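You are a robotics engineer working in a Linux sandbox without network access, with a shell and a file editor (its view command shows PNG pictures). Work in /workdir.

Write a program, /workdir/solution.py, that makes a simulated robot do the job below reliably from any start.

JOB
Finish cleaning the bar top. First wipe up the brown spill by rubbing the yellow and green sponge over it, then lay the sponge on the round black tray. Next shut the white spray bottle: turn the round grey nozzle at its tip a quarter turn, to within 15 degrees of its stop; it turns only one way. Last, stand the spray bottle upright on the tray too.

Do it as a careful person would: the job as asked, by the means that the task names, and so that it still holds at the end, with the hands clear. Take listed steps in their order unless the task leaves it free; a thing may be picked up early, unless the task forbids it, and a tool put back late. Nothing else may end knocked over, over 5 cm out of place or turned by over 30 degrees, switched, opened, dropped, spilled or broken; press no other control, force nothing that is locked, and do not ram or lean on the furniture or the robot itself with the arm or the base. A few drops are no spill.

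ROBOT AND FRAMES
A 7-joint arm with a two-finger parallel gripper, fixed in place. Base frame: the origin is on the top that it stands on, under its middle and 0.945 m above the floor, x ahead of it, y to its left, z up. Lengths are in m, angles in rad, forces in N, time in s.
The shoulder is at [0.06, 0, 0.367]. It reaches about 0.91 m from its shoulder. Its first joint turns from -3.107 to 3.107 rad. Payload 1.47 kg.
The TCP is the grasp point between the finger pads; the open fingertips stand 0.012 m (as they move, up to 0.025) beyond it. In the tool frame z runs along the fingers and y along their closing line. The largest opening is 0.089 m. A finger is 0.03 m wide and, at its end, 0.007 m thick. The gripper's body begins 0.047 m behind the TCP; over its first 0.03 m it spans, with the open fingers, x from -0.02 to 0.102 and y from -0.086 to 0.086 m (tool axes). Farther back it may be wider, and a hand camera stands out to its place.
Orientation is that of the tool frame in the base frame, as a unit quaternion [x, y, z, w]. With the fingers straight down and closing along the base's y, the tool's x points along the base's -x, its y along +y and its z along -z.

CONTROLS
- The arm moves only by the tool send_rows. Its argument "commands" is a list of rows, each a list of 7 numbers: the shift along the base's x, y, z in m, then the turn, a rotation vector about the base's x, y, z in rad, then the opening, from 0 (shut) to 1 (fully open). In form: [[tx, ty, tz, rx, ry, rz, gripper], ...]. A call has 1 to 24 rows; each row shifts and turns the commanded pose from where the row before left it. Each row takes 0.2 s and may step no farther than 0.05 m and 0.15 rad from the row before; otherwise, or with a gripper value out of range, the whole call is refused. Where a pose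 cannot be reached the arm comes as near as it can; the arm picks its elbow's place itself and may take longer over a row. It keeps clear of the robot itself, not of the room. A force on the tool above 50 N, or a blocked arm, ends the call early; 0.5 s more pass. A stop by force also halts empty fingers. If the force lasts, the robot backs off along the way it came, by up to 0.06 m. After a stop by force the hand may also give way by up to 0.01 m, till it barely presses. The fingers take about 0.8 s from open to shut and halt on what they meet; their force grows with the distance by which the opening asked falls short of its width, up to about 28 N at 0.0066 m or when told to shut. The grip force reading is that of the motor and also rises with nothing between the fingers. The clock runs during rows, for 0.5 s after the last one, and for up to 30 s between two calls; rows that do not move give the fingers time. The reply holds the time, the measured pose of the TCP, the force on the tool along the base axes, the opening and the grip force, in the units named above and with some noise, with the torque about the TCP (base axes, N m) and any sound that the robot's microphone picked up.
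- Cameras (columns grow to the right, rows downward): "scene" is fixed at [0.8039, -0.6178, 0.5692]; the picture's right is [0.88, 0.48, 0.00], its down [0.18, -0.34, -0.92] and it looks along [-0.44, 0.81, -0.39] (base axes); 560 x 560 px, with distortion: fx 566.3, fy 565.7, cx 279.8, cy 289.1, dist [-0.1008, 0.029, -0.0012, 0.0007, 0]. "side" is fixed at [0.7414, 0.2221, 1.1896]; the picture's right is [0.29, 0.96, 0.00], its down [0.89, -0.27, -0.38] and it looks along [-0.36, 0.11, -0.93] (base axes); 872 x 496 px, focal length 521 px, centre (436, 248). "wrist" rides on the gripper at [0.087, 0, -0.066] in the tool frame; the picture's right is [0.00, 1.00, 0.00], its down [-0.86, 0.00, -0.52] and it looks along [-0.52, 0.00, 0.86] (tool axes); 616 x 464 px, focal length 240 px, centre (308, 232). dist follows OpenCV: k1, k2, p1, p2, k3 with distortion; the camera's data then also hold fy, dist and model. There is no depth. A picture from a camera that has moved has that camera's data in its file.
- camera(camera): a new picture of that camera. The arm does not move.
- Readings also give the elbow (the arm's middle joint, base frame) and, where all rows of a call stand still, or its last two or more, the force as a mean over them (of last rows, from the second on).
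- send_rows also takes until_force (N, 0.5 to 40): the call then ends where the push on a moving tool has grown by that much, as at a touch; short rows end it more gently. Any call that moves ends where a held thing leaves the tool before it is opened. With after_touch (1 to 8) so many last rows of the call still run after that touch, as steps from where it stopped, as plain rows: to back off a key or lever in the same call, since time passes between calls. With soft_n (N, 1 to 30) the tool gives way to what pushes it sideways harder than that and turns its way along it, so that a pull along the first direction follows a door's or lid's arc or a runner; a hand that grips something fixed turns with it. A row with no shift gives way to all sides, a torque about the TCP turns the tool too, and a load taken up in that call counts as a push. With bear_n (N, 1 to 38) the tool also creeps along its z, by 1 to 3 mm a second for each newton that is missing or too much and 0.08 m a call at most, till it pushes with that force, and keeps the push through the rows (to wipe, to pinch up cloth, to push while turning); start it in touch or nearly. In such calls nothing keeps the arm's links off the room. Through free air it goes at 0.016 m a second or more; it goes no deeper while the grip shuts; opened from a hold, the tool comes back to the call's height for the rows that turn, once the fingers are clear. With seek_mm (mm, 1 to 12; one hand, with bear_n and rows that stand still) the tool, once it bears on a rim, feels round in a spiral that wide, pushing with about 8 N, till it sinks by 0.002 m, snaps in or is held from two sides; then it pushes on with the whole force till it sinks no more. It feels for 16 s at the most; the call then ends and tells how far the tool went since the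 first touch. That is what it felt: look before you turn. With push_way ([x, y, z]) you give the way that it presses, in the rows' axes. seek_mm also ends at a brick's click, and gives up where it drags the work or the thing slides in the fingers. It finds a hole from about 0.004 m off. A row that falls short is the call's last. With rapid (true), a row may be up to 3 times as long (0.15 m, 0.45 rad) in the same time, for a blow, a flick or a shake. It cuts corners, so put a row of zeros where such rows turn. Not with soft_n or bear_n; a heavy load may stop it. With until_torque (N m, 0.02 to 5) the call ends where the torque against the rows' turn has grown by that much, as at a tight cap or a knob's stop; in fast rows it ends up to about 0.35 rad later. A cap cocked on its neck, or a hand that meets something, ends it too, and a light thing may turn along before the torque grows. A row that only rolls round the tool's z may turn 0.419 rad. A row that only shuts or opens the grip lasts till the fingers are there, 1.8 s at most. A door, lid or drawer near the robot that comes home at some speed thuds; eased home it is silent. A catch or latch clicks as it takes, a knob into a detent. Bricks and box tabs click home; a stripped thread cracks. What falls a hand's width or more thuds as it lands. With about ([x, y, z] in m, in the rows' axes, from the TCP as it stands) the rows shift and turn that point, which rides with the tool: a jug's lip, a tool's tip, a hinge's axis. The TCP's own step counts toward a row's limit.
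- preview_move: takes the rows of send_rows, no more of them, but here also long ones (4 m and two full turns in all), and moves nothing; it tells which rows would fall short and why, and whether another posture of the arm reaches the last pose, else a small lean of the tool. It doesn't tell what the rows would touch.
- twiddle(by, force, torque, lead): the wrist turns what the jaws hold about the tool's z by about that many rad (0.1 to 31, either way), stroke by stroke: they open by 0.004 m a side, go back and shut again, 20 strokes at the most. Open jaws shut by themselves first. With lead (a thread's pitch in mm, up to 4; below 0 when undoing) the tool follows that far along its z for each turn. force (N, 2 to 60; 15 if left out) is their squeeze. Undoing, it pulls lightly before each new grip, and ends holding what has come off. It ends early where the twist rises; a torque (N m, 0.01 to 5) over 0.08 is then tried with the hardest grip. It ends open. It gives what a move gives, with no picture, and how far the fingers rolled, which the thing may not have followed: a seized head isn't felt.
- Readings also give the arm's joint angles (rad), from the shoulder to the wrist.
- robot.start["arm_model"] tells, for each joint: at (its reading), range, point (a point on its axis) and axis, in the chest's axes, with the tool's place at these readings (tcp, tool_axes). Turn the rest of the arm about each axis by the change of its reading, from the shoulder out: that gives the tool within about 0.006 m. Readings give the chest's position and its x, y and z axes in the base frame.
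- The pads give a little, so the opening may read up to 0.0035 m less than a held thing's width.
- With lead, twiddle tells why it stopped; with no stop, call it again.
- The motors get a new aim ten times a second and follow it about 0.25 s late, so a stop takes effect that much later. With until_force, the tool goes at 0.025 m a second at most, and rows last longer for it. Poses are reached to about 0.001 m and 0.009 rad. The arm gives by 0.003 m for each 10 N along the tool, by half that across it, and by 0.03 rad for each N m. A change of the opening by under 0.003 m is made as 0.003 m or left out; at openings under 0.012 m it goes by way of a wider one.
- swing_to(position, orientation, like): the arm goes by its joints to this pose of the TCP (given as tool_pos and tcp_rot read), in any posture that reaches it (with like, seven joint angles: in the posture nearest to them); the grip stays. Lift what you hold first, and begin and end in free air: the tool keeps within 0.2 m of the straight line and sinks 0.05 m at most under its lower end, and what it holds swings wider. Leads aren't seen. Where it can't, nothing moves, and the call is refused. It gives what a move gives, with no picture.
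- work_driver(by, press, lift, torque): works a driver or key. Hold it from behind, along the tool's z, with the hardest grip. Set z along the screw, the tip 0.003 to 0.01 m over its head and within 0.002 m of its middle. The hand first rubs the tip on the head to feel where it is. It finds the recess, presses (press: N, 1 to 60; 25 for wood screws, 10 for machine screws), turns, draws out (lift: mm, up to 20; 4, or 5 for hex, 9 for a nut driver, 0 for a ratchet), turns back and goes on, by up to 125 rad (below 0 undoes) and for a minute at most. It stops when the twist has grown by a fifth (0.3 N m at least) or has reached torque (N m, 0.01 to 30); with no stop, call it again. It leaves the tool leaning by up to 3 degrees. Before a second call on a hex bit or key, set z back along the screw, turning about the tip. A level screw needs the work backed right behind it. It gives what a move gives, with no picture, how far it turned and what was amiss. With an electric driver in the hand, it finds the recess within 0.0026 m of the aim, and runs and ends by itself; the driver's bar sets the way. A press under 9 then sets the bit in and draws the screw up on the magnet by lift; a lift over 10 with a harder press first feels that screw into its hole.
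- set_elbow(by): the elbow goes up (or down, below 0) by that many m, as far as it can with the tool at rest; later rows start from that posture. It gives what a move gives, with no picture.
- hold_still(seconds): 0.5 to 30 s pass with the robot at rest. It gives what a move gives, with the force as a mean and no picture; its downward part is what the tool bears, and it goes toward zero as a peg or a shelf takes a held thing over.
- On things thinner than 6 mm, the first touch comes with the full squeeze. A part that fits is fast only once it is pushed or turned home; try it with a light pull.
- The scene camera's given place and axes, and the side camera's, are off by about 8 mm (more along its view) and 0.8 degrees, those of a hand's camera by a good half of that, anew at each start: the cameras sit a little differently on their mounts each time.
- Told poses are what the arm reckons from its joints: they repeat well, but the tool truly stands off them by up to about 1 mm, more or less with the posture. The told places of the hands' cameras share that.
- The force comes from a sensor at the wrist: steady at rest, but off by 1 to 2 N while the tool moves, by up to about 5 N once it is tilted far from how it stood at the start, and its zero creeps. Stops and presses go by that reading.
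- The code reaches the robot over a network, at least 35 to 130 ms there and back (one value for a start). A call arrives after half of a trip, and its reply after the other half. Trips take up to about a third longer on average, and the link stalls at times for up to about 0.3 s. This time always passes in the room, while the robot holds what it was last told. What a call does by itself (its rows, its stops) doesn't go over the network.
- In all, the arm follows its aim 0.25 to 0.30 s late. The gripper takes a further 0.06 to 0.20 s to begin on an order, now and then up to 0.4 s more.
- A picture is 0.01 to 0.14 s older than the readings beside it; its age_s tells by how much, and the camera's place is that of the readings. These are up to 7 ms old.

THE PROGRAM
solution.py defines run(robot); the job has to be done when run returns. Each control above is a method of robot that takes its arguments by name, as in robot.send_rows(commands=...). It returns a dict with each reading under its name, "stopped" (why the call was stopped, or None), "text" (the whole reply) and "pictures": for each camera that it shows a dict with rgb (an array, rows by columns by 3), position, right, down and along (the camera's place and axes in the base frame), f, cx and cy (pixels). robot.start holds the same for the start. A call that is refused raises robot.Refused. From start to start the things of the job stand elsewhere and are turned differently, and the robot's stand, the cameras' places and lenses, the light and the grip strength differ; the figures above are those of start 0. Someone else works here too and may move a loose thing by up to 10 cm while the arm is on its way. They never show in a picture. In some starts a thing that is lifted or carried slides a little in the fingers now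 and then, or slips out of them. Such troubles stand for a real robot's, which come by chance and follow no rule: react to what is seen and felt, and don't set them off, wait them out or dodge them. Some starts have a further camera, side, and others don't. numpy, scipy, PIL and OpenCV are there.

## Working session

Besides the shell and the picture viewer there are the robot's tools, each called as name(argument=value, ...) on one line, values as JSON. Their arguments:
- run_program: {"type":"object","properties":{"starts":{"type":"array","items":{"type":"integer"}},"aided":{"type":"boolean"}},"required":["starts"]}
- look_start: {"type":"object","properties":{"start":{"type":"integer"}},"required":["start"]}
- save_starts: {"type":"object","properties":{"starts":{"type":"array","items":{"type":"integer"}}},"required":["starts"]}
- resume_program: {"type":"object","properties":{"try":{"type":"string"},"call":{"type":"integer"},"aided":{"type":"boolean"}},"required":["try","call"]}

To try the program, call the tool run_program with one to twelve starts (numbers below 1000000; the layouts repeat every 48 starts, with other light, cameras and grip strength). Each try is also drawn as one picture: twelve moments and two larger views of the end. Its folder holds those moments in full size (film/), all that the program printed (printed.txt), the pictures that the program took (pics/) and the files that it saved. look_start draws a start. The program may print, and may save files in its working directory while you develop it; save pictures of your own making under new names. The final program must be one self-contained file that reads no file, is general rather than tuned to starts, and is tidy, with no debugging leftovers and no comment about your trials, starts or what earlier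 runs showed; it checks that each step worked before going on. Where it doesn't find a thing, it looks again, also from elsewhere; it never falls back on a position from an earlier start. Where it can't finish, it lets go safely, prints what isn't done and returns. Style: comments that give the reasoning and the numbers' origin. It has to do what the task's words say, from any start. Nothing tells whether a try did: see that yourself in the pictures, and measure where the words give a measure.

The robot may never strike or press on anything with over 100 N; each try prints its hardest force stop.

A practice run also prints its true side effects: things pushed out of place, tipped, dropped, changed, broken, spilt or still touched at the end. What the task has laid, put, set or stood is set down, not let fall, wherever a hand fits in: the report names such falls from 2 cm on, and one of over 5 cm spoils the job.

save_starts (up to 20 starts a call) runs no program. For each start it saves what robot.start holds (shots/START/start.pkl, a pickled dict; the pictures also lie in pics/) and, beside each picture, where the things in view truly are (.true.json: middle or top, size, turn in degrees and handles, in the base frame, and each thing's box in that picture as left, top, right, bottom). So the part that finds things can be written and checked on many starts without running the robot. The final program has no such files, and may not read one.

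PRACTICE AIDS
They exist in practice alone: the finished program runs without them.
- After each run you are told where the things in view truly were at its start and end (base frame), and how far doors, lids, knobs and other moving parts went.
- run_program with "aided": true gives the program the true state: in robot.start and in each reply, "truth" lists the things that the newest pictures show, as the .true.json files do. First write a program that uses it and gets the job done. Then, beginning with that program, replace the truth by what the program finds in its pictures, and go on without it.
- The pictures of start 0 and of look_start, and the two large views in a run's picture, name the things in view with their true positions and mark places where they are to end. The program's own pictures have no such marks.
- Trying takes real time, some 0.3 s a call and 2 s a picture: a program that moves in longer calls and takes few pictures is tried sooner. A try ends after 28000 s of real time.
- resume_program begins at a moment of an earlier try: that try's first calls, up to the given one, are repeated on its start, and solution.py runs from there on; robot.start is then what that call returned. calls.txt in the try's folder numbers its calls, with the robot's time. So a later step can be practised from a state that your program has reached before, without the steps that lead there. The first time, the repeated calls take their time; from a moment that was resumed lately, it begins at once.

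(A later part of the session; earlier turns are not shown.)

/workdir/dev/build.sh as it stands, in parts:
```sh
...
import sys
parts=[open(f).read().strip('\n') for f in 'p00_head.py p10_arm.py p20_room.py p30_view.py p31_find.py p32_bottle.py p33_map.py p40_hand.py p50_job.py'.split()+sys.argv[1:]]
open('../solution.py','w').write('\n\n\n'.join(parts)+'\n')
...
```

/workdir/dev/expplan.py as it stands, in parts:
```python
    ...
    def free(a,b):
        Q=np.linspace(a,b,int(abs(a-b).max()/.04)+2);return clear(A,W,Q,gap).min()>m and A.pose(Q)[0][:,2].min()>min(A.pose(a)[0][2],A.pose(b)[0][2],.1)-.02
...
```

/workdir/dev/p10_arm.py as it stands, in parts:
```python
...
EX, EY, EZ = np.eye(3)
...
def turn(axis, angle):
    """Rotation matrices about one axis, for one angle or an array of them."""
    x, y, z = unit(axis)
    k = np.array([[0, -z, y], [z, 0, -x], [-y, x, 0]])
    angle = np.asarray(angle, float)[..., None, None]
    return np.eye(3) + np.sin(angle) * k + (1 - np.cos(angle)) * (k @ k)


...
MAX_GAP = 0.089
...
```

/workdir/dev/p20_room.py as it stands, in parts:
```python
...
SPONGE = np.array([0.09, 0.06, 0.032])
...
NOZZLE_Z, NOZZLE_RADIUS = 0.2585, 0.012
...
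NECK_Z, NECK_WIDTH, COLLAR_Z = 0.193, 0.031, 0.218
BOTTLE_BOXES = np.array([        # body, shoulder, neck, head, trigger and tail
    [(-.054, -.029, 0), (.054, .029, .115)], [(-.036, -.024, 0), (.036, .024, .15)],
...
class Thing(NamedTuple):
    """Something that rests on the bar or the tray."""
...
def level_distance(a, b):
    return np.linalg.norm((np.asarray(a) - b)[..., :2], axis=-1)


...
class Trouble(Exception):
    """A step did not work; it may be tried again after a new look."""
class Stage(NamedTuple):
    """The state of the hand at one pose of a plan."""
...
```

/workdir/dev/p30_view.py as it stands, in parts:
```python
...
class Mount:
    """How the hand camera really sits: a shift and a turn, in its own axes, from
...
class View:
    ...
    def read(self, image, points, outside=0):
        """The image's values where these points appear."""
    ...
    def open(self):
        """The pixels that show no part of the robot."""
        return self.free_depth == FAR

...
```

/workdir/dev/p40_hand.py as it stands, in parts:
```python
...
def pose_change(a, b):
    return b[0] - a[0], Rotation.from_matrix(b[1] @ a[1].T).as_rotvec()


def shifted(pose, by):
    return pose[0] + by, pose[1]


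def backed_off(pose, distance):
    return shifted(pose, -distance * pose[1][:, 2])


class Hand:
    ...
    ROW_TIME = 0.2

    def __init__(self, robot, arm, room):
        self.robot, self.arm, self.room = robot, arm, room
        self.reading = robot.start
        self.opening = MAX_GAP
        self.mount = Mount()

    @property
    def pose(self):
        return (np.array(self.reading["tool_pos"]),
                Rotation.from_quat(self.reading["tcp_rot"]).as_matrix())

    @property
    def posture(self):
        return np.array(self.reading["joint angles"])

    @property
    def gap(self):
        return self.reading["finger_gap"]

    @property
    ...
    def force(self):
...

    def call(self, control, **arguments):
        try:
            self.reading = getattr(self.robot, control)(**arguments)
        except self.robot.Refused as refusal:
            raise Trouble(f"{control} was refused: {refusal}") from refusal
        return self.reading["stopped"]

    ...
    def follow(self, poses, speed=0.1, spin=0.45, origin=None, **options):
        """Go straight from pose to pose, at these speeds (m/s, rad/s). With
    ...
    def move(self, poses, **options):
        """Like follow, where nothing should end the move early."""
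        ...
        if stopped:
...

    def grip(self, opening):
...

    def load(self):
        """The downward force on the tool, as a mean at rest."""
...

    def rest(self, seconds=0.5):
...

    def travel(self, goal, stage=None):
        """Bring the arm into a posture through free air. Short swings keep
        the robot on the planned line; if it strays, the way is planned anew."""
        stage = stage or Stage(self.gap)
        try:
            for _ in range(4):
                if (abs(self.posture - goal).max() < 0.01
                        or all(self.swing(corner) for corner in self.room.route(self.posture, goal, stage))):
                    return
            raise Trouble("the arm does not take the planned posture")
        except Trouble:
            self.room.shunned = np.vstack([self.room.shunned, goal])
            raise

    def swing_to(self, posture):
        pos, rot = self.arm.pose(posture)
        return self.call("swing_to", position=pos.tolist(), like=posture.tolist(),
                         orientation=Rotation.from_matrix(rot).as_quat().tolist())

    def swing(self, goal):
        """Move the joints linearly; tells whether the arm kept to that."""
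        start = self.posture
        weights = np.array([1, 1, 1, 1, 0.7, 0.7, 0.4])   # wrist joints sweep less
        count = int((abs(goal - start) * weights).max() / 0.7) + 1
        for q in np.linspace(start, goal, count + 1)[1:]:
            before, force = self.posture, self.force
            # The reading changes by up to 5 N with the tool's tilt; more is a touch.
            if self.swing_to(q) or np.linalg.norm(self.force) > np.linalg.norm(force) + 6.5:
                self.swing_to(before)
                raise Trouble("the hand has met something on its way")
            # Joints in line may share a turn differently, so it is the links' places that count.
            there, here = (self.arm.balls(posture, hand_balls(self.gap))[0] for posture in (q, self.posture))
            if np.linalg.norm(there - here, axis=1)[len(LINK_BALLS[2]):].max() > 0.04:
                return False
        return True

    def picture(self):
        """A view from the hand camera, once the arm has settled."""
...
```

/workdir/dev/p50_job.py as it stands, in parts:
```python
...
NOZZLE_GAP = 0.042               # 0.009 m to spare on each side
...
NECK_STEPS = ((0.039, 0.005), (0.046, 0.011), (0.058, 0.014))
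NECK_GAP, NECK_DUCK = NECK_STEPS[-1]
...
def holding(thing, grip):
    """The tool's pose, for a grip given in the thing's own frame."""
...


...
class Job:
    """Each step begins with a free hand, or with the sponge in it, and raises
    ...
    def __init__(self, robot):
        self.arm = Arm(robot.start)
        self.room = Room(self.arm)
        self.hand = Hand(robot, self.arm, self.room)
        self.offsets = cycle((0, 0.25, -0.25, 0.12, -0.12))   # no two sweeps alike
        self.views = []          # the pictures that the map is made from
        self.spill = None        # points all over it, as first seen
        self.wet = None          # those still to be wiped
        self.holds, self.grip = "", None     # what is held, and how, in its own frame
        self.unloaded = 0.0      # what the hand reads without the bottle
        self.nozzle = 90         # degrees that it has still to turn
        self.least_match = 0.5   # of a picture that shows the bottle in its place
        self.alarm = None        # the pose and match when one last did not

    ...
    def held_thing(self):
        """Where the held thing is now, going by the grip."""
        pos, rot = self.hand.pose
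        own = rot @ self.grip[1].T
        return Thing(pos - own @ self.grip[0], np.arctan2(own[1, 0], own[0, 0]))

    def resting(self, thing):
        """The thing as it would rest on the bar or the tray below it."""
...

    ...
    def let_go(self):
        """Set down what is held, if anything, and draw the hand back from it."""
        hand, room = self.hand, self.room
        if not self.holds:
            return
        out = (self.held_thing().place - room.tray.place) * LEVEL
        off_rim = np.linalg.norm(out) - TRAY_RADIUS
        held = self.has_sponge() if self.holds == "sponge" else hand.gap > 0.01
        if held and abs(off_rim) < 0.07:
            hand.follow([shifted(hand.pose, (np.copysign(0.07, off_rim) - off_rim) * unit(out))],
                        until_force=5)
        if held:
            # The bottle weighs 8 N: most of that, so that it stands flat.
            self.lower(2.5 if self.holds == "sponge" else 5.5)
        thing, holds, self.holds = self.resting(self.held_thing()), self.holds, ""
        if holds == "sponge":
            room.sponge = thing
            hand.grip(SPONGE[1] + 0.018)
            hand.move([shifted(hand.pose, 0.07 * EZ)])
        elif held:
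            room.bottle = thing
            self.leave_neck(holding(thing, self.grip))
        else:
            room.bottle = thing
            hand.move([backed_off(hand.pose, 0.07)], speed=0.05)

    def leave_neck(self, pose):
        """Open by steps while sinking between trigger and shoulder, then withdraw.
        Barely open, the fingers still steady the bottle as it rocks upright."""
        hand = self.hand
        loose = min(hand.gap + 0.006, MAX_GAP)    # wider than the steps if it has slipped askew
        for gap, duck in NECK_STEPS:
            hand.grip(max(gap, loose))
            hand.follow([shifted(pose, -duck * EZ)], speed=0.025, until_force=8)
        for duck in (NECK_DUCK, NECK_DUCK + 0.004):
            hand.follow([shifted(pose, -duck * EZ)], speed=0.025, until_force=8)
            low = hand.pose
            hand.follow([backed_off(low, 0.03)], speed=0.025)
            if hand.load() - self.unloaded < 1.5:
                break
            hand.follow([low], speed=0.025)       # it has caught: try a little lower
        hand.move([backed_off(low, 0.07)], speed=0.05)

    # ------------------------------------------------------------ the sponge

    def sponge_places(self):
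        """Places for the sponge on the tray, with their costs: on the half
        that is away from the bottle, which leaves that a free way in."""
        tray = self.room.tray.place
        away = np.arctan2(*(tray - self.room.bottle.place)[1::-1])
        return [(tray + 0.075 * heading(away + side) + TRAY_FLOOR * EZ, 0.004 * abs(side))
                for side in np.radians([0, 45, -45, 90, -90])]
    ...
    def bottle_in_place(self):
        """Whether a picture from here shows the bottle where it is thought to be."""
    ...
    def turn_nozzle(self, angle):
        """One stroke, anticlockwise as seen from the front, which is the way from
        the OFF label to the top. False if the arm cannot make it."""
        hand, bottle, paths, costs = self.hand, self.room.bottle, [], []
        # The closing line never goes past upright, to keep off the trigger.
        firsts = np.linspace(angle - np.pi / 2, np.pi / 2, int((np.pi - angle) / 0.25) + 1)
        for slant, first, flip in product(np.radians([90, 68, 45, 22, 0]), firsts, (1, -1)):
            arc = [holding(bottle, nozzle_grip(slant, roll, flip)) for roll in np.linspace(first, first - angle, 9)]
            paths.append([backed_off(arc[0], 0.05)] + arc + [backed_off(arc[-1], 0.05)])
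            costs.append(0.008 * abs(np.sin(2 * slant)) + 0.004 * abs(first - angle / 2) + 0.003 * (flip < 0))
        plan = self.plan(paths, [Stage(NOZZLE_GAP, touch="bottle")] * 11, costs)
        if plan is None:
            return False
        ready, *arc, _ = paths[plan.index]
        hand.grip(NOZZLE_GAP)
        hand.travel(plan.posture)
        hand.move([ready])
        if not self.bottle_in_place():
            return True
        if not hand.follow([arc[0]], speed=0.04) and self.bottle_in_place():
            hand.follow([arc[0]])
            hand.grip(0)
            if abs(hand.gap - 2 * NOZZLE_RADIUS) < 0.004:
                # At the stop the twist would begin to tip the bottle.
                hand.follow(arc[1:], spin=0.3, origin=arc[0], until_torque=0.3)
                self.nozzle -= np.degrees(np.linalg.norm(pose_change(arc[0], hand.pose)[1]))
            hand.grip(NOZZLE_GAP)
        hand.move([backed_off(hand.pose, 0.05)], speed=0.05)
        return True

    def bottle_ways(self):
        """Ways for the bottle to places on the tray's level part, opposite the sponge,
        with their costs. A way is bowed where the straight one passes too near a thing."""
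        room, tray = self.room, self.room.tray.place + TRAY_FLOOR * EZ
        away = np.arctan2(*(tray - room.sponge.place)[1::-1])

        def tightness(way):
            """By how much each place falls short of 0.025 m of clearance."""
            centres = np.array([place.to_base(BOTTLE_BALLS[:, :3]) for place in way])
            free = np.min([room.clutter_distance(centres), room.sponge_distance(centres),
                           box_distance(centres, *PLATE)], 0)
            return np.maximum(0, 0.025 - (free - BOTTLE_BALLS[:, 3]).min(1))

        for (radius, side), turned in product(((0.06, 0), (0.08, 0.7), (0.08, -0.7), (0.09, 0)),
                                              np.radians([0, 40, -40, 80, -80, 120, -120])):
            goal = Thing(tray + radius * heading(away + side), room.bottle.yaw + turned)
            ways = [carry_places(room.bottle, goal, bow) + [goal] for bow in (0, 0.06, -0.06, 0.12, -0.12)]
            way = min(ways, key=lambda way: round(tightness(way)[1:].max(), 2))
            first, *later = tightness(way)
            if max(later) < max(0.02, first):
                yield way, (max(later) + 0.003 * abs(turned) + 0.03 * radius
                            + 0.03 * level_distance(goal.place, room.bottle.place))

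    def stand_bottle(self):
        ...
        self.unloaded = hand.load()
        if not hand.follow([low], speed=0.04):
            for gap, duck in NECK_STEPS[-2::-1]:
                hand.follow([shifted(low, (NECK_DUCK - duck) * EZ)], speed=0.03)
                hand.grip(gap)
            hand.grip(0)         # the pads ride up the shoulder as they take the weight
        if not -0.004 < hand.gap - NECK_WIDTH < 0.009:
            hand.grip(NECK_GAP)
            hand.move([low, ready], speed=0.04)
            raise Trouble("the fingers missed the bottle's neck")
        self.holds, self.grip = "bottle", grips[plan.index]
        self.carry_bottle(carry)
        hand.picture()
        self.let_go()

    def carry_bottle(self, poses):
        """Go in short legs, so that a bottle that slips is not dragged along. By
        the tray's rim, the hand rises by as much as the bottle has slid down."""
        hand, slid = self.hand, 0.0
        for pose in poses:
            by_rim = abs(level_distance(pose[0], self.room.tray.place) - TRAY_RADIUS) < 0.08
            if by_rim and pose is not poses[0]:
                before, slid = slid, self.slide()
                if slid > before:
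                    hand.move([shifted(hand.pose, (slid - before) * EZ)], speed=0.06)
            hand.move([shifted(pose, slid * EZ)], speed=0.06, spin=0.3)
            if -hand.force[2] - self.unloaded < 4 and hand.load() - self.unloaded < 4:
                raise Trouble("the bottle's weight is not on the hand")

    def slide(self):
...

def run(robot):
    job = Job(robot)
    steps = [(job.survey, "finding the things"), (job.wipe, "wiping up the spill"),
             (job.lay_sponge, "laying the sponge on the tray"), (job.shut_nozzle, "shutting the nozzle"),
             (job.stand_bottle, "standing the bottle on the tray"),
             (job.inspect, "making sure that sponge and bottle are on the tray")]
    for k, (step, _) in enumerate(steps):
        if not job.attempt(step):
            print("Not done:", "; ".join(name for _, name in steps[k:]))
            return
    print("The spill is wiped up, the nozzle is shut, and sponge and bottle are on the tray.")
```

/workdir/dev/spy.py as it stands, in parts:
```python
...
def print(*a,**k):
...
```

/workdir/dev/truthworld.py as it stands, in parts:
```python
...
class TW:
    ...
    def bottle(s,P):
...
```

```bash
cd /workdir/dev; python - <<'E'
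s=open('p40_hand.py').read()
s=s.replace('''            # The reading changes by up to 5 N with the tool's tilt; more is a touch.
            if self.swing_to(q) or np.linalg.norm(self.force) > np.linalg.norm(force) + 6.5:
                self.swing_to(before)
                raise Trouble("the hand has met something on its way")
''','''            # The reading changes by up to 5 N with the tool's tilt; more is a touch.
            if self.swing_to(q) or min(np.linalg.norm([self.force, self.force - force], axis=1)) > 6:
                self.swing_to(before)
                raise Trouble("the hand has met something on its way")
            self.trail.append(before)
''')
s=s.replace('''        stage = stage or Stage(self.gap)
''','''        stage, self.trail = stage or Stage(self.gap), []
''')
s=s.replace('''    def swing_to(self, posture):''','''    def retrace(self):
        """Go back the way of the last travel, which is known to be free."""
        while self.trail:
            self.swing_to(self.trail.pop())

    def swing_to(self, posture):''')
s=s.replace('''        self.mount = Mount()
''','''        self.mount = Mount()
        self.trail = []          # postures that the last travel went through
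''')
s=s.replace('''    def call(self, control''','''    @property
    def torque(self):
        """In the tool's frame, in which the sensor's error stays the same."""
        return self.reading["wrist_torque"] @ self.pose[1]

    def call(self, control''')
open('p40_hand.py','w').write(s)

s=open('p20_room.py').read()
s=s.replace('''BOTTLE_BOXES =''','''BOTTLE_WEIGHT, BOTTLE_SWING = 8.1, 0.12     # N; from the grip down to its centre of mass
BOTTLE_BOXES =''',1)
open('p20_room.py','w').write(s)

s=open('p50_job.py').read()
def rep(a,b):
    global s
    assert s.count(a)==1,a
    s=s.replace(a,b)
rep('''        self.unloaded = 0.0      # what the hand reads without the bottle
''','''        self.unloaded = 0.0      # the load that the hand reads without the bottle
        self.untwisted = None    # and the torque
''')
rep('''        own = rot @ self.grip[1].T
        return Thing(pos - own @ self.grip[0], np.arctan2(own[1, 0], own[0, 0]))
''','''        own = rot @ self.grip[1].T
        yaw = np.arctan2(own[1, 0] - own[0, 1], own[0, 0] + own[1, 1])
        return Thing(pos - turn(EZ, yaw) @ self.grip[0], yaw)
''')
old=s[s.index('        thing, holds, self.holds = self.resting'):s.index('    # ------------------------------------------------------------ the sponge')]
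rep(old,'''        thing, holds, self.holds = self.resting(self.held_thing()), self.holds, ""
        if holds == "sponge":
            room.sponge = thing
            hand.grip(SPONGE[1] + 0.018)
            hand.move([shifted(hand.pose, 0.07 * EZ)])
        else:
            room.bottle = thing
            hand.move([backed_off(self.leave_neck() if held else hand.pose, 0.07)], speed=0.05)

    def leave_neck(self):
        """Open by steps while sinking between trigger and shoulder, and begin to withdraw;
        gives the pose from which. Barely open, the fingers still steady the bottle."""
        hand, room = self.hand, self.room
        loose = min(hand.gap + 0.006, MAX_GAP)    # wider than the steps if it has slipped askew
        for gap, duck in NECK_STEPS:
            hand.grip(max(gap, loose))
            # If it did not hang straight, its neck moves as it rocks upright.
            seen = fit_bottle([hand.picture()], room.bottle)
            if seen and level_distance(seen.place, room.bottle.place) > 0.005:
                room.bottle = room.bottle._replace(place=seen.place)
            pose = holding(room.bottle, self.grip)
            hand.follow([shifted(pose, -duck * EZ)], speed=0.025, until_force=8)
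        for duck in (NECK_DUCK, NECK_DUCK + 0.004):
            hand.follow([shifted(pose, -duck * EZ)], speed=0.025, until_force=8)
            low = hand.pose
            hand.follow([backed_off(low, 0.03)], speed=0.025)
            if hand.load() - self.unloaded < 1.5:
                break
            hand.follow([low], speed=0.025)       # it has caught: try a little lower
        return low

''')
old=s[s.index('        if not self.bottle_in_place():\n            return True'):s.index('    def bottle_ways')]
rep(old,'''        if not self.bottle_in_place() or hand.follow([arc[0]], speed=0.04) or not self.bottle_in_place():
            hand.move([ready], speed=0.05)
            hand.retrace()
            return True
        hand.follow([arc[0]])
        hand.grip(0)
        if abs(hand.gap - 2 * NOZZLE_RADIUS) < 0.004:
            # At the stop the twist would begin to tip the bottle.
            hand.follow(arc[1:], spin=0.3, origin=arc[0], until_torque=0.3)
            self.nozzle -= np.degrees(np.linalg.norm(pose_change(arc[0], hand.pose)[1]))
        hand.grip(NOZZLE_GAP)
        hand.move([backed_off(hand.pose, 0.05)], speed=0.05)
        return True

''')
rep('''        if not self.bottle_in_place():
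            raise Trouble("the bottle has been moved")
        self.unloaded = hand.load()
''','''        if not self.bottle_in_place():
            hand.retrace()
            raise Trouble("the bottle is not where it was")
        self.unloaded, self.untwisted = hand.load(), hand.torque
''')
rep('''            hand.move([low, ready], speed=0.04)
''','''            hand.move([low, ready], speed=0.04)
            hand.retrace()
''')
rep('''        self.carry_bottle(carry)
        hand.picture()
''','''        self.carry_bottle(carry)
''')
rep('''            if -hand.force[2] - self.unloaded < 4 and hand.load() - self.unloaded < 4:
                raise Trouble("the bottle's weight is not on the hand")
''','''            if not self.bottle_hangs():
                hand.rest(1.0)
            if not self.bottle_hangs():
                # Let go of askew, it would fall over: lift it clear and turn it upright.
                hand.move([shifted(hand.pose, (0.03 - slid) * EZ)], speed=0.06)
                for _ in range(3):
                    hand.rest(1.0)
                    if np.linalg.norm(self.lean()) > 0.05:
                        righting = Rotation.from_rotvec(np.clip(self.lean(), -0.2, 0.2)).as_matrix()
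                        hand.follow([(hand.pose[0], righting @ hand.pose[1])], spin=0.15)
                raise Trouble("the bottle has slipped in the fingers")

    def bottle_hangs(self):
        """Whether its weight is on the hand, and it is upright as nearly as that can be felt."""
        return (-self.hand.force[2] - self.unloaded > BOTTLE_WEIGHT / 2
                and np.linalg.norm(self.lean()) < 0.14)

    def lean(self):
        """The turn that would bring the held bottle's weight under its neck."""
        pos, rot = self.hand.pose
        aside = np.cross(rot @ (self.hand.torque - self.untwisted), EZ) / BOTTLE_WEIGHT
        return np.cross(EZ, pos + aside - self.held_thing().place) / BOTTLE_SWING
''')
open('p50_job.py','w').write(s)
s=open('spy.py').read()
s=s.replace("def run(robot):","""_bh=Job.bottle_hangs
def _h(s):
    r=_bh(s);print('    hangs',r,'lean',s.lean()@s.hand.pose[1],'load %.1f'%(-s.hand.force[2]-s.unloaded),TRUTH.get('spray bottle',{}).get('tilt'));return r
Job.bottle_hangs=_h
_sl0=Job.slide
def _sl1(s):
    r=_sl0(s);print('    slid %.3f'%r);return r
Job.slide=_sl1
_fit=fit_bottle
def fit_bottle(v,b):
    r=_fit(v,b)
    if sys._getframe(1).f_code.co_name=='leave_neck':print('    refit',r and (r.place-b.place)@v[0].tool[1])
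    return r
def run(robot):""")
open('spy.py','w').write(s)
E
python mkfault.py "{1002:[('neck',.04,-.04,.3),('loose',5,.036)],1013:[('loose',4,.036)],1011:[('slide',2,.02)],1017:[('loose',2,.04),('nozzle',.03,-.04,.2)],1003:[('loose',3,.036)],1004:[('loose',3,.085)]}"; sh build.sh spy.py fault.py
```

```text
2205 ../solution.py
```

run_program(starts=[1002,1013,1011,1017,1003,1004], aided=true)

```text
start 1002: the program ran to its end; ended at 482 s after 317 calls; force stops 1, the hardest at 60 N; side effects: none; picture: runs/022_start1002/film.png
truly, at the start (base frame, m): sponge middle [0.631, 0.615, 0.016]; round tray middle [0.636, 0.212, 0.012], turned -135.0 degrees; spray bottle nozzle middle [0.186, 0.327, 0.259], turned to 90.0 degrees (shut 0.0, open 90.0); spray bottle middle [0.234, 0.34, 0.135], turned 16.0 degrees; spray bottle trigger middle [0.198, 0.33, 0.225], turned to -0.0 degrees (shut 0.0, open 20.0)
truly, at the end (base frame, m): sponge middle [0.707, 0.188, 0.02]; round tray middle [0.636, 0.212, 0.012], turned -135.0 degrees; spray bottle nozzle middle [0.552, 0.27, 0.263], turned to 0.7 degrees (shut 0.0, open 90.0); spray bottle middle [0.582, 0.231, 0.139], turned -53.0 degrees; spray bottle trigger middle [0.56, 0.26, 0.229], turned to -0.0 degrees (shut 0.0, open 20.0)
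truly, parts that move: spray bottle nozzle turns from 0 (shut) to 90 (open) degrees: 90 at the start, 0.7 to 90 on the way, 0.7 at the end; spray bottle trigger turns from 0 (shut) to 20 (open) degrees: -0 at the start, -0 to -0 on the way, -0 at the end; ring pull turns from 0 (shut) to 85 (open) degrees: -0 at the start, -0 to -0 on the way, -0 at the end; scored flap turns from 0 (shut) to 80 (open) degrees: 0 at the start, 0 to 0 on the way, 0 at the end
FAULT ('neck', 0.04, -0.04, 0.3)
stand_bottle: the hand has met something on its way
FAULT ('loose', 5, 0.036)
stand_bottle: the bottle has slipped in the fingers
      TRUTH LOOSE spray bottle [0.413, 0.311, 0.136] -> [0.415, 0.318, 0.135] 0
The spill is wiped up, the nozzle is shut, and sponge and bottle are on the tray.
END rss 474 peak 570

start 1013: the program ran to its end; ended at 445 s after 285 calls; force stops 0; side effects: none; picture: runs/022_start1013/film.png
truly, at the start (base frame, m): sponge middle [0.274, 0.052, 0.016]; round tray middle [0.6, 0.3, 0.012], turned 0.0 degrees; spray bottle nozzle middle [0.824, -0.084, 0.259], turned to 90.0 degrees (shut 0.0, open 90.0); spray bottle middle [0.812, -0.036, 0.135], turned 104.0 degrees; twist-off cap middle [0.295, 0.385, 0.226], turned 30.0 degrees; ring pull middle [0.367, 0.292, 0.097], turned to -0.0 degrees (shut 0.0, open 85.0); scored flap middle [0.388, 0.3, 0.095], turned to 0.0 degrees (shut 0.0, open 80.0); lemon-lime soda can middle [0.375, 0.295, 0.05], turned 20.0 degrees; pour spout middle [0.282, 0.54, 0.301], turned 24.0 degrees
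truly, at the end (base frame, m): sponge middle [0.56, 0.362, 0.02]; round tray middle [0.6, 0.3, 0.012], turned 0.0 degrees; spray bottle nozzle middle [0.683, 0.231, 0.263], turned to 1.0 degrees (shut 0.0, open 90.0); spray bottle middle [0.638, 0.251, 0.139], turned 156.0 degrees; twist-off cap middle [0.295, 0.385, 0.226], turned 30.0 degrees; spray bottle trigger middle [0.672, 0.236, 0.229], turned to -0.0 degrees (shut 0.0, open 20.0); scored flap middle [0.388, 0.3, 0.095], turned to 0.0 degrees (shut 0.0, open 80.0); ring pull middle [0.367, 0.292, 0.097], turned to -0.0 degrees (shut 0.0, open 85.0); pour spout middle [0.18, 0.49, 0.307], turned 24.0 degrees; ice cube middle [0.624, 0.549, 0.194], turned -2.0 degrees; ice cube middle [0.651, 0.563, 0.221], turned 7.0 degrees; peach bellini bottle middle [0.295, 0.385, 0.113], turned 30.0 degrees; ice cube middle [0.653, 0.546, 0.194], turned -6.0 degrees; lemon-lime soda can middle [0.375, 0.295, 0.05], turned 20.0 degrees; ice cube middle [0.643, 0.576, 0.195], turned -6.0 degrees; peach slice middle [0.646, 0.585, 0.168], turned 3.0 degrees
truly, parts that move: spray bottle nozzle turns from 0 (shut) to 90 (open) degrees: 90 at the start, 0.7 to 90 on the way, 1 at the end; ring pull turns from 0 (shut) to 85 (open) degrees: -0 at the start, -0 to -0 on the way, -0 at the end; scored flap turns from 0 (shut) to 80 (open) degrees: 0 at the start, 0 to 0 on the way, 0 at the end; spray bottle trigger turns from 0 (shut) to 20 (open) degrees: -0 at the start, -0 to -0 on the way, -0 at the end; top bar drawer unit drawer slides from 0 (shut) to 475 (open) mm: 0 at the start, 0 to 0 on the way, 0 at the end; second bar drawer unit drawer slides from 0 (shut) to 475 (open) mm: 0 at the start, 0 to 0 on the way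, 0 at the end
FAULT ('loose', 4, 0.036)
stand_bottle: the bottle has slipped in the fingers
      TRUTH LOOSE spray bottle [0.739, 0.068, 0.136] -> [0.73, 0.065, 0.135] 0
The spill is wiped up, the nozzle is shut, and sponge and bottle are on the tray.
END rss 502 peak 546

start 1011: the program ran to its end; ended at 286 s after 192 calls; force stops 0; side effects: none; picture: runs/022_start1011/film.png
truly, at the start (base frame, m): sponge middle [0.807, 0.02, 0.016]; round tray middle [0.5, -0.3, 0.012], turned -180.0 degrees; spray bottle nozzle middle [0.317, 0.109, 0.259], turned to 90.0 degrees (shut 0.0, open 90.0); spray bottle middle [0.346, 0.069, 0.135], turned -54.0 degrees; spray bottle trigger middle [0.324, 0.099, 0.225], turned to -0.0 degrees (shut 0.0, open 20.0)
truly, at the end (base frame, m): sponge middle [0.526, -0.369, 0.02]; round tray middle [0.5, -0.3, 0.012], turned -180.0 degrees; spray bottle nozzle middle [0.396, -0.222, 0.263], turned to 1.0 degrees (shut 0.0, open 90.0); spray bottle middle [0.426, -0.261, 0.139], turned -53.0 degrees; spray bottle trigger middle [0.404, -0.232, 0.229], turned to -0.0 degrees (shut 0.0, open 20.0); ice cube middle [0.449, -0.563, 0.221], turned -173.0 degrees; ice cube middle [0.447, -0.546, 0.194], turned 174.0 degrees; ice cube middle [0.476, -0.549, 0.194], turned 178.0 degrees; ice cube middle [0.457, -0.576, 0.195], turned 174.0 degrees; twist-off cap middle [0.805, -0.385, 0.226], turned -150.0 degrees; sugar-rimmed glass middle [0.462, -0.556, 0.113], turned 180.0 degrees; plain tall glass middle [0.215, -0.37, 0.113], turned -180.0 degrees; scored flap middle [0.712, -0.3, 0.095], turned to 0.0 degrees (shut 0.0, open 80.0); ring pull middle [0.733, -0.292, 0.097], turned to -0.0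 degrees (shut 0.0, open 85.0); pour spout middle [0.818, -0.54, 0.301], turned -156.0 degrees
truly, parts that move: spray bottle nozzle turns from 0 (shut) to 90 (open) degrees: 90 at the start, 1 to 90 on the way, 1 at the end; spray bottle trigger turns from 0 (shut) to 20 (open) degrees: -0 at the start, -0 to -0 on the way, -0 at the end; scored flap turns from 0 (shut) to 80 (open) degrees: 0 at the start, 0 to 0 on the way, 0 at the end; ring pull turns from 0 (shut) to 85 (open) degrees: -0 at the start, -0 to -0 on the way, -0 at the end; second bar drawer unit drawer slides from 0 (shut) to 475 (open) mm: 0 at the start, 0 to 0 on the way, 0 at the end
FAULT ('slide', 2, 0.02)
The spill is wiped up, the nozzle is shut, and sponge and bottle are on the tray.
END rss 455 peak 483

start 1017: the program ran to its end; ended at 506 s after 321 calls; force stops 1, the hardest at 72 N; side effects: none; picture: runs/022_start1017/film.png
truly, at the start (base frame, m): sponge middle [0.182, -0.067, 0.016]; round tray middle [0.566, -0.141, 0.012], turned -45.0 degrees; spray bottle nozzle middle [0.586, -0.592, 0.259], turned to 90.0 degrees (shut 0.0, open 90.0); spray bottle middle [0.601, -0.545, 0.135], turned 72.0 degrees
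truly, at the end (base frame, m): sponge middle [0.562, -0.065, 0.02]; round tray middle [0.566, -0.141, 0.012], turned -45.0 degrees; spray bottle nozzle middle [0.581, -0.283, 0.263], turned to 2.8 degrees (shut 0.0, open 90.0); spray bottle middle [0.555, -0.241, 0.139], turned 122.0 degrees; twist-off cap middle [0.41, 0.134, 0.226], turned -15.0 degrees; pour spout middle [0.511, 0.253, 0.301], turned -21.0 degrees; pour spout middle [0.403, 0.29, 0.307], turned -21.0 degrees; scored flap middle [0.415, 0.008, 0.095], turned to 0.0 degrees (shut 0.0, open 80.0); ring pull middle [0.395, 0.018, 0.097], turned to -0.0 degrees (shut 0.0, open 85.0); peach bellini bottle middle [0.41, 0.134, 0.113], turned -15.0 degrees; ice cube middle [0.758, 0.018, 0.194], turned -47.0 degrees; ice cube middle [0.788, 0.008, 0.221], turned -38.0 degrees; lemon-lime soda can middle [0.403, 0.014, 0.05], turned -25.0 degrees; spray bottle trigger middle [0.575, -0.273, 0.229], turned to -0.0 degrees (shut 0.0, open 20.0); ice cube middle [0.777, -0.005, 0.194], turned -51.0 degrees; peach vodka bottle middle [0.511, 0.253, 0.143], turned -21.0 degrees
truly, parts that move: spray bottle nozzle turns from 0 (shut) to 90 (open) degrees: 90 at the start, 2.8 to 90 on the way, 2.8 at the end; spray bottle trigger turns from 0 (shut) to 20 (open) degrees: -0 at the start, -0 to -0 on the way, -0 at the end; scored flap turns from 0 (shut) to 80 (open) degrees: 0 at the start, 0 to 0 on the way, 0 at the end; ring pull turns from 0 (shut) to 85 (open) degrees: -0 at the start, -0 to -0 on the way, -0 at the end; top bar drawer unit drawer slides from 0 (shut) to 475 (open) mm: 0 at the start, 0 to 0 on the way, 0 at the end; second bar drawer unit drawer slides from 0 (shut) to 475 (open)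 mm: 0 at the start, 0 to 0 on the way, 0 at the end
FAULT ('nozzle', 0.03, -0.04, 0.2)
      TRUTH LOOSE spray bottle [0.601, -0.545, 0.135] -> [0.592, -0.575, 0.141] 13
      TRUTH LOOSE spray bottle [0.592, -0.575, 0.141] -> [0.597, -0.544, 0.135] 0
shut_nozzle: the hand has met something on its way
FAULT ('loose', 2, 0.04)
stand_bottle: the bottle has slipped in the fingers
      TRUTH LOOSE spray bottle [0.568, -0.234, 0.14] -> [0.556, -0.241, 0.139] 0
The spill is wiped up, the nozzle is shut, and sponge and bottle are on the tray.
END rss 522 peak 563

start 1003: the program ran to its end; ended at 406 s after 274 calls; force stops 0; side effects: none; picture: runs/022_start1003/film.png
truly, at the start (base frame, m): sponge middle [0.574, 0.618, 0.016]; round tray middle [0.636, 0.212, 0.012], turned -135.0 degrees; spray bottle nozzle middle [0.196, 0.274, 0.259], turned to 90.0 degrees (shut 0.0, open 90.0); spray bottle middle [0.197, 0.225, 0.135], turned -89.0 degrees; spray bottle trigger middle [0.197, 0.262, 0.225], turned to -0.0 degrees (shut 0.0, open 20.0)
truly, at the end (base frame, m): sponge middle [0.707, 0.203, 0.02]; round tray middle [0.636, 0.212, 0.012], turned -135.0 degrees; spray bottle nozzle middle [0.527, 0.203, 0.263], turned to 0.3 degrees (shut 0.0, open 90.0); spray bottle middle [0.573, 0.219, 0.139], turned 19.0 degrees; spray bottle trigger middle [0.538, 0.207, 0.229], turned to -0.0 degrees (shut 0.0, open 20.0); ice cube middle [0.786, -0.01, 0.221], turned -128.0 degrees; ice cube middle [0.773, 0.001, 0.194], turned -141.0 degrees; ice cube middle [0.796, 0.02, 0.194], turned -137.0 degrees; twist-off cap middle [0.912, 0.368, 0.226], turned -105.0 degrees; plain tall glass middle [0.484, -0.039, 0.113], turned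 -135.0 degrees; sugar-rimmed glass middle [0.79, 0.004, 0.113], turned -135.0 degrees; scored flap middle [0.786, 0.363, 0.095], turned to 0.0 degrees (shut 0.0, open 80.0); ring pull middle [0.795, 0.383, 0.097], turned to -0.0 degrees (shut 0.0, open 85.0)
truly, parts that move: spray bottle nozzle turns from 0 (shut) to 90 (open) degrees: 90 at the start, 0.3 to 90 on the way, 0.3 at the end; spray bottle trigger turns from 0 (shut) to 20 (open) degrees: -0 at the start, -0 to -0 on the way, -0 at the end; ring pull turns from 0 (shut) to 85 (open) degrees: -0 at the start, -0 to -0 on the way, -0 at the end; scored flap turns from 0 (shut) to 80 (open) degrees: 0 at the start, 0 to 0 on the way, 0 at the end; top bar drawer unit drawer slides from 0 (shut) to 475 (open) mm: 0 at the start, 0 to 0 on the way, 0 at the end
FAULT ('loose', 3, 0.036)
stand_bottle: the bottle has slipped in the fingers
      TRUTH LOOSE spray bottle [0.297, 0.229, 0.136] -> [0.306, 0.232, 0.135] 0
The spill is wiped up, the nozzle is shut, and sponge and bottle are on the tray.
END rss 514 peak 552

start 1004: the program ran to its end; ended at 413 s after 276 calls; force stops 1, the hardest at 50 N; side effects: none; picture: runs/022_start1004/film.png
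truly, at the start (base frame, m): sponge middle [0.62, 0.605, 0.016]; round tray middle [0.636, 0.212, 0.012], turned -135.0 degrees; spray bottle nozzle middle [0.248, 0.191, 0.259], turned to 90.0 degrees (shut 0.0, open 90.0); spray bottle middle [0.295, 0.178, 0.135], turned -15.0 degrees; spray bottle trigger middle [0.26, 0.188, 0.225], turned to -0.0 degrees (shut 0.0, open 20.0)
truly, at the end (base frame, m): sponge middle [0.708, 0.219, 0.02]; round tray middle [0.636, 0.212, 0.012], turned -135.0 degrees; spray bottle nozzle middle [0.545, 0.163, 0.263], turned to 0.0 degrees (shut 0.0, open 90.0); spray bottle middle [0.582, 0.195, 0.139], turned 40.0 degrees; spray bottle trigger middle [0.554, 0.171, 0.229], turned to -0.0 degrees (shut 0.0, open 20.0); ice cube middle [0.786, -0.01, 0.221], turned -128.0 degrees; ice cube middle [0.773, 0.001, 0.194], turned -141.0 degrees; ice cube middle [0.796, 0.02, 0.194], turned -137.0 degrees; ice cube middle [0.801, -0.013, 0.195], turned -141.0 degrees; ice cube middle [0.805, 0.019, 0.162], turned -86.0 degrees; ice cube middle [0.809, -0.001, 0.148], turned -103.0 degrees; twist-off cap middle [0.912, 0.368, 0.226], turned -105.0 degrees; sugar-rimmed glass middle [0.79, 0.004, 0.113], turned -135.0 degrees; plain tall glass middle [0.484, -0.039, 0.113], turned -135.0 degrees; scored flap middle [0.786, 0.363, 0.095], turned to 0.0 degrees (shut 0.0, open 80.0); ring pull middle [0.795, 0.383, 0.097], turned to -0.0 degrees (shut 0.0, open 85.0)
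truly, parts that move: spray bottle nozzle turns from 0 (shut) to 90 (open) degrees: 90 at the start, 0 to 90 on the way, 0 at the end; spray bottle trigger turns from 0 (shut) to 20 (open) degrees: -0 at the start, -0 to -0 on the way, -0 at the end; scored flap turns from 0 (shut) to 80 (open) degrees: 0 at the start, 0 to 0 on the way, 0 at the end; ring pull turns from 0 (shut) to 85 (open) degrees: -0 at the start, -0 to -0 on the way, -0 at the end; top bar drawer unit drawer slides from 0 (shut) to 475 (open) mm: 0 at the start, 0 to 0 on the way, 0 at the end; second bar drawer unit drawer slides from 0 (shut) to 475 (open) mm: 0 at the start, 0 to 0 on the way, 0 at the end
FAULT ('loose', 3, 0.085)
stand_bottle: the bottle has slipped in the fingers
      TRUTH LOOSE spray bottle [0.36, 0.185, 0.138] -> [0.367, 0.192, 0.137] 7
The spill is wiped up, the nozzle is shut, and sponge and bottle are on the tray.
END rss 503 peak 547
```

```bash
cd /workdir; for n in 1004 1002 1017; do echo == $n; grep -n -B5 -A4 -i "force on the tool \(rose\|exceed\|was\|is\|over\|above\)\|50 N\|blocked" runs/022_start$n/spy.txt | cut -c1-230 | head -30; done; grep -h "stopped" runs/022_start1004/spy.txt | cut -c1-260 | grep -v "changed by as"
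```

```text
== 1004
192-158 carry_bottle<stand_bottle<attempt send_rows t 252.4 [0.3352, 0.1936, 0.235] F [-1.5, -1.4, -6.7] M [0.26, -0.05, 0.2] gap 0.0312 26.8   
193-    hangs True lean [-0.     0.044 -0.   ] load 8.1 0
194-    hangs True lean [-0.     0.044 -0.   ] load 8.1 0
195-FAULT ('loose', 3, 0.085)
196-      TRUTH moved spray bottle [0.33, 0.182, 0.179] -> [0.304, 0.197, 0.14] 6
197:159 carry_bottle<stand_bottle<attempt send_rows t 253.6 [0.3351, 0.1939, 0.2318] F [-1.1, -1.3, -6.6] M [0.13, -0.28, 0.13] gap 0.0749 2.7  stopped in row 1: the force on the tool passed its limit at 50 N (the  ['stops so far:
198-      TRUTH moved spray bottle [0.304, 0.197, 0.14] -> [0.311, 0.192, 0.14] 6
199:160 carry_bottle<stand_bottle<attempt send_rows t 254.8 [0.3353, 0.194, 0.232] F [-1.0, -1.3, -0.5] M [0.2, -0.25, 0.12] gap 0.0581 25.6   ['stops so far: 1, the hardest at 50 N']
200-      TRUTH moved spray bottle [0.311, 0.192, 0.14] -> [0.343, 0.192, 0.139] 6
201:161 carry_bottle<stand_bottle<attempt send_rows t 256.0 [0.367, 0.1968, 0.2309] F [-1.9, -1.2, -1.3] M [0.15, -0.2, 0.24] gap 0.0581 26.2   ['stops so far: 1, the hardest at 50 N']
202-    hangs False lean [0.002 0.147 0.186] load 2.7 6
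203:162 carry_bottle<stand_bottle<attempt hold_still t 257.6 [0.3679, 0.1966, 0.2316] F [-1.4, -1.4, -0.8] M [0.18, -0.23, 0.21] gap 0.0581 26.2   ['stops so far: 1, the hardest at 50 N']
204-    hangs False lean [0.002 0.114 0.215] load 2.2 6
205-      TRUTH moved spray bottle [0.344, 0.192, 0.14] -> [0.344, 0.192, 0.171] 6
206:163 carry_bottle<stand_bottle<attempt send_rows t 258.8 [0.3676, 0.1966, 0.2631] F [-1.3, -1.0, -7.1] M [0.15, -0.23, 0.19] gap 0.0581 25.8   ['stops so far: 1, the hardest at 50 N']
207:164 carry_bottle<stand_bottle<attempt hold_still t 260.4 [0.3675, 0.1966, 0.2627] F [-1.4, -1.2, -7.0] M [0.17, -0.22, 0.22] gap 0.0581 26.1   ['stops so far: 1, the hardest at 50 N']
208-      TRUTH moved spray bottle [0.344, 0.192, 0.171] -> [0.361, 0.179, 0.17] 8
209:165 carry_bottle<stand_bottle<attempt send_rows t 262.9 [0.3675, 0.1961, 0.2626] F [-1.5, -1.4, -6.9] M [0.29, 0.01, 0.22] gap 0.0581 26.1   ['stops so far: 1, the hardest at 50 N']
210:166 carry_bottle<stand_bottle<attempt hold_still t 264.4 [0.3675, 0.1963, 0.2632] F [-1.4, -1.5, -6.6] M [0.33, -0.01, 0.2] gap 0.0581 26.4   ['stops so far: 1, the hardest at 50 N']
211-      TRUTH moved spray bottle [0.362, 0.179, 0.17] -> [0.362, 0.185, 0.169] 6
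212:167 carry_bottle<stand_bottle<attempt send_rows t 265.5 [0.3675, 0.1967, 0.2628] F [-1.3, -1.3, -6.7] M [0.27, -0.01, 0.19] gap 0.0581 26.1   ['stops so far: 1, the hardest at 50 N']
213:168 carry_bottle<stand_bottle<attempt hold_still t 267.1 [0.3675, 0.1968, 0.2627] F [-1.4, -1.2, -6.7] M [0.28, -0.01, 0.2] gap 0.0581 26.3   ['stops so far: 1, the hardest at 50 N']
214-stand_bottle: the bottle has slipped in the fingers
215:169 lower<let_go<attempt hold_still t 268.7 [0.3675, 0.1968, 0.2627] F [-1.2, -1.2, -6.8] M [0.26, -0.02, 0.16] gap 0.0581 26.2   ['stops so far: 1, the hardest at 50 N']
216-      TRUTH moved spray bottle [0.362, 0.184, 0.169] -> [0.362, 0.185, 0.138] 6
217:170 lower<let_go<attempt send_rows t 272.4 [0.3675, 0.1971, 0.232] F [-1.7, -1.1, -3.6] M [0.19, 0.0, 0.22] gap 0.0581 25.9  stopped in row 16: the force on the tool changed by as much as was ask ['stops so far: 1, the hardest
218:171 lower<let_go<attempt hold_still t 274.0 [0.3675, 0.197, 0.232] F [-1.5, -1.3, -4.3] M [0.2, -0.01, 0.18] gap 0.0581 26.5   ['stops so far: 1, the hardest at 50 N']
219:172 leave_neck<let_go<attempt send_rows t 275.2 [0.3677, 0.196, 0.232] F [-0.2, -1.6, 0.8] M [0.16, -0.02, 0.21] gap 0.0636 0.1   ['stops so far: 1, the hardest at 50 N']
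220:173 leave_neck<let_go<attempt hold_still t 276.3 [0.3676, 0.1961, 0.232] F [-0.1, -1.2, 1.4] M [0.16, 0.0, 0.19] gap 0.0636 0.1   ['stops so far: 1, the hardest at 50 N']
221-174 leave_neck<let_go<attempt PIC 32 rss 458 peak 483
== 1002
== 1017
159 carry_bottle<stand_bottle<attempt send_rows t 253.6 [0.3351, 0.1939, 0.2318] F [-1.1, -1.3, -6.6] M [0.13, -0.28, 0.13] gap 0.0749 2.7  stopped in row 1: the force on the tool passed its limit at 50 N (the  ['stops so far: 1, the hardest at 50 N']
```

```bash
cd /workdir; for n in 1003 1013 1011 1004; do echo == $n; grep -h "hangs\|refit\|  slid \|FAULT\|slipped" runs/022_start$n/spy.txt | cut -c1-100; done
```

```text
== 1003
    hangs True lean [-0.     0.02  -0.001] load 8.0 0
    hangs True lean [-0.     0.02  -0.001] load 8.0 0
    hangs True lean [ 0.001 -0.039  0.007] load 7.7 1
    hangs True lean [ 0.001 -0.039  0.007] load 7.7 1
FAULT ('loose', 3, 0.036)
    hangs False lean [-0.026  0.065 -0.247] load 1.7 14
    hangs False lean [-0.025  0.07  -0.237] load 1.7 14
stand_bottle: the bottle has slipped in the fingers
    refit [-0.     0.001 -0.   ]
    refit [-0.002 -0.001 -0.018]
    refit [-0.  0. -0.]
    hangs True lean [0.002 0.034 0.005] load 8.1 0
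    hangs True lean [0.002 0.034 0.005] load 8.1 0
    hangs True lean [-0.003  0.001 -0.009] load 8.0 0
    hangs True lean [-0.003  0.001 -0.009] load 8.0 0
    slid 0.000
    hangs True lean [-0.005 -0.    -0.014] load 8.0 0
    hangs True lean [-0.005 -0.    -0.014] load 8.0 0
    slid 0.000
    hangs True lean [-0.01  -0.003 -0.026] load 8.2 0
    hangs True lean [-0.01  -0.003 -0.026] load 8.2 0
    slid 0.000
    hangs True lean [-0.006 -0.013 -0.018] load 8.4 0
    hangs True lean [-0.006 -0.013 -0.018] load 8.4 0
    slid 0.000
    hangs True lean [-0.007 -0.012 -0.018] load 8.5 0
    hangs True lean [-0.007 -0.012 -0.018] load 8.5 0
    slid 0.000
    hangs True lean [0.011 0.055 0.03 ] load 9.3 0
    hangs True lean [0.011 0.055 0.03 ] load 9.3 0
    slid 0.000
    hangs True lean [0.004 0.019 0.01 ] load 9.0 0
    hangs True lean [0.004 0.019 0.01 ] load 9.0 0
    hangs True lean [0.012 0.042 0.032] load 9.1 0
    hangs True lean [0.012 0.042 0.032] load 9.1 0
    refit [-0. -0. -0.]
    refit [-0. -0. -0.]
    refit [-0. -0. -0.]
== 1013
    hangs True lean [-0.     0.007 -0.002] load 8.2 1
    hangs True lean [-0.     0.007 -0.002] load 8.2 1
    hangs True lean [ 0.001 -0.025  0.008] load 7.8 1
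    hangs True lean [ 0.001 -0.025  0.008] load 7.8 1
    hangs True lean [-0.001 -0.018 -0.005] load 7.8 1
    hangs True lean [-0.001 -0.018 -0.005] load 7.8 1
FAULT ('loose', 4, 0.036)
    hangs False lean [-0.026  0.14  -0.24 ] load 1.6 16
    hangs False lean [-0.026  0.181 -0.24 ] load 2.1 16
stand_bottle: the bottle has slipped in the fingers
    refit [-0.     0.001 -0.003]
    refit [-0.002  0.003 -0.017]
    refit [-0.    -0.001 -0.001]
    hangs True lean [ 0.    -0.001  0.001] load 8.0 1
    hangs True lean [ 0.    -0.001  0.001] load 8.0 1
    slid 0.000
    hangs True lean [ 0.001 -0.002  0.007] load 8.1 1
    hangs True lean [ 0.001 -0.002  0.007] load 8.1 1
    slid 0.000
    hangs True lean [0.    0.009 0.004] load 8.1 1
    hangs True lean [0.    0.009 0.004] load 8.1 1
    slid 0.000
    hangs True lean [0.001 0.042 0.013] load 8.5 1
    hangs True lean [0.001 0.042 0.013] load 8.5 1
    slid 0.000
    hangs True lean [0.002 0.013 0.015] load 8.3 1
    hangs True lean [0.002 0.013 0.015] load 8.3 1
    slid 0.000
    hangs True lean [0.005 0.    0.046] load 8.6 1
    hangs True lean [0.005 0.    0.046] load 8.6 1
    slid 0.000
    hangs True lean [ 0.002 -0.02   0.023] load 8.0 1
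    hangs True lean [ 0.002 -0.02   0.023] load 8.0 1
    hangs True lean [0.006 0.042 0.056] load 8.7 1
    hangs True lean [0.006 0.042 0.056] load 8.7 1
    hangs True lean [0.004 0.052 0.036] load 8.4 1
    hangs True lean [0.004 0.052 0.036] load 8.4 1
    refit [0.    0.001 0.001]
    refit [ 0.    -0.     0.001]
    refit [ 0.    -0.     0.001]
== 1011
    hangs True lean [0.    0.075 0.013] load 8.3 0
    hangs True lean [0.    0.075 0.013] load 8.3 0
FAULT ('slide', 2, 0.02)
    hangs True lean [-0.     0.049 -0.006] load 8.2 0
    hangs True lean [-0.     0.049 -0.006] load 8.2 0
    hangs True lean [ 0.    0.05 -0.02] load 8.3 0
    hangs True lean [ 0.    0.05 -0.02] load 8.3 0
    hangs True lean [0.    0.084 0.006] load 8.3 0
    hangs True lean [0.    0.084 0.006] load 8.3 0
    slid 0.015
    hangs True lean [ 0.    -0.027  0.014] load 7.9 0
    hangs True lean [ 0.    -0.027  0.014] load 7.9 0
    slid 0.015
    hangs True lean [0.    0.069 0.004] load 8.3 0
    hangs True lean [0.    0.069 0.004] load 8.3 0
    slid 0.015
    hangs True lean [ 0.     0.077 -0.002] load 8.3 0
    hangs True lean [ 0.     0.077 -0.002] load 8.3 0
    slid 0.015
    hangs True lean [0.    0.032 0.006] load 8.0 0
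    hangs True lean [0.    0.032 0.006] load 8.0 0
    hangs True lean [0.    0.04  0.001] load 8.0 0
    hangs True lean [0.    0.04  0.001] load 8.0 0
    refit [ 0.    -0.001 -0.   ]
    refit None
    refit None
== 1004
    hangs True lean [ 0.     0.049 -0.001] load 8.1 0
    hangs True lean [ 0.     0.049 -0.001] load 8.1 0
    hangs True lean [-0.     0.044 -0.   ] load 8.1 0
    hangs True lean [-0.     0.044 -0.   ] load 8.1 0
FAULT ('loose', 3, 0.085)
    hangs False lean [0.002 0.147 0.186] load 2.7 6
    hangs False lean [0.002 0.114 0.215] load 2.2 6
stand_bottle: the bottle has slipped in the fingers
    refit None
    refit None
    refit None
    hangs True lean [ 0.    -0.093 -0.001] load 8.0 0
    hangs True lean [ 0.    -0.093 -0.001] load 8.0 0
    slid 0.000
    hangs True lean [-0.    -0.103  0.015] load 7.8 0
    hangs True lean [-0.    -0.103  0.015] load 7.8 0
    slid 0.000
    hangs True lean [-0.     0.008  0.06 ] load 8.7 0
    hangs True lean [-0.     0.008  0.06 ] load 8.7 0
    slid 0.000
    hangs True lean [ 0.    -0.01  -0.006] load 8.5 0
    hangs True lean [ 0.    -0.01  -0.006] load 8.5 0
    slid 0.000
    hangs True lean [-0.    -0.027  0.002] load 8.5 1
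    hangs True lean [-0.    -0.027  0.002] load 8.5 1
    slid 0.000
    hangs True lean [ 0.    -0.008  0.008] load 8.5 1
    hangs True lean [ 0.    -0.008  0.008] load 8.5 1
    slid 0.000
    hangs True lean [-0.     0.065 -0.005] load 8.9 0
    hangs True lean [-0.     0.065 -0.005] load 8.9 0
    hangs True lean [ 0.     0.017 -0.004] load 8.6 0
    hangs True lean [ 0.     0.017 -0.004] load 8.6 0
    hangs True lean [0.    0.028 0.   ] load 9.0 0
    hangs True lean [0.    0.028 0.   ] load 9.0 0
    refit [-0.    -0.001  0.011]
    refit [0.    0.    0.001]
    refit [ 0.  0. -0.]
```

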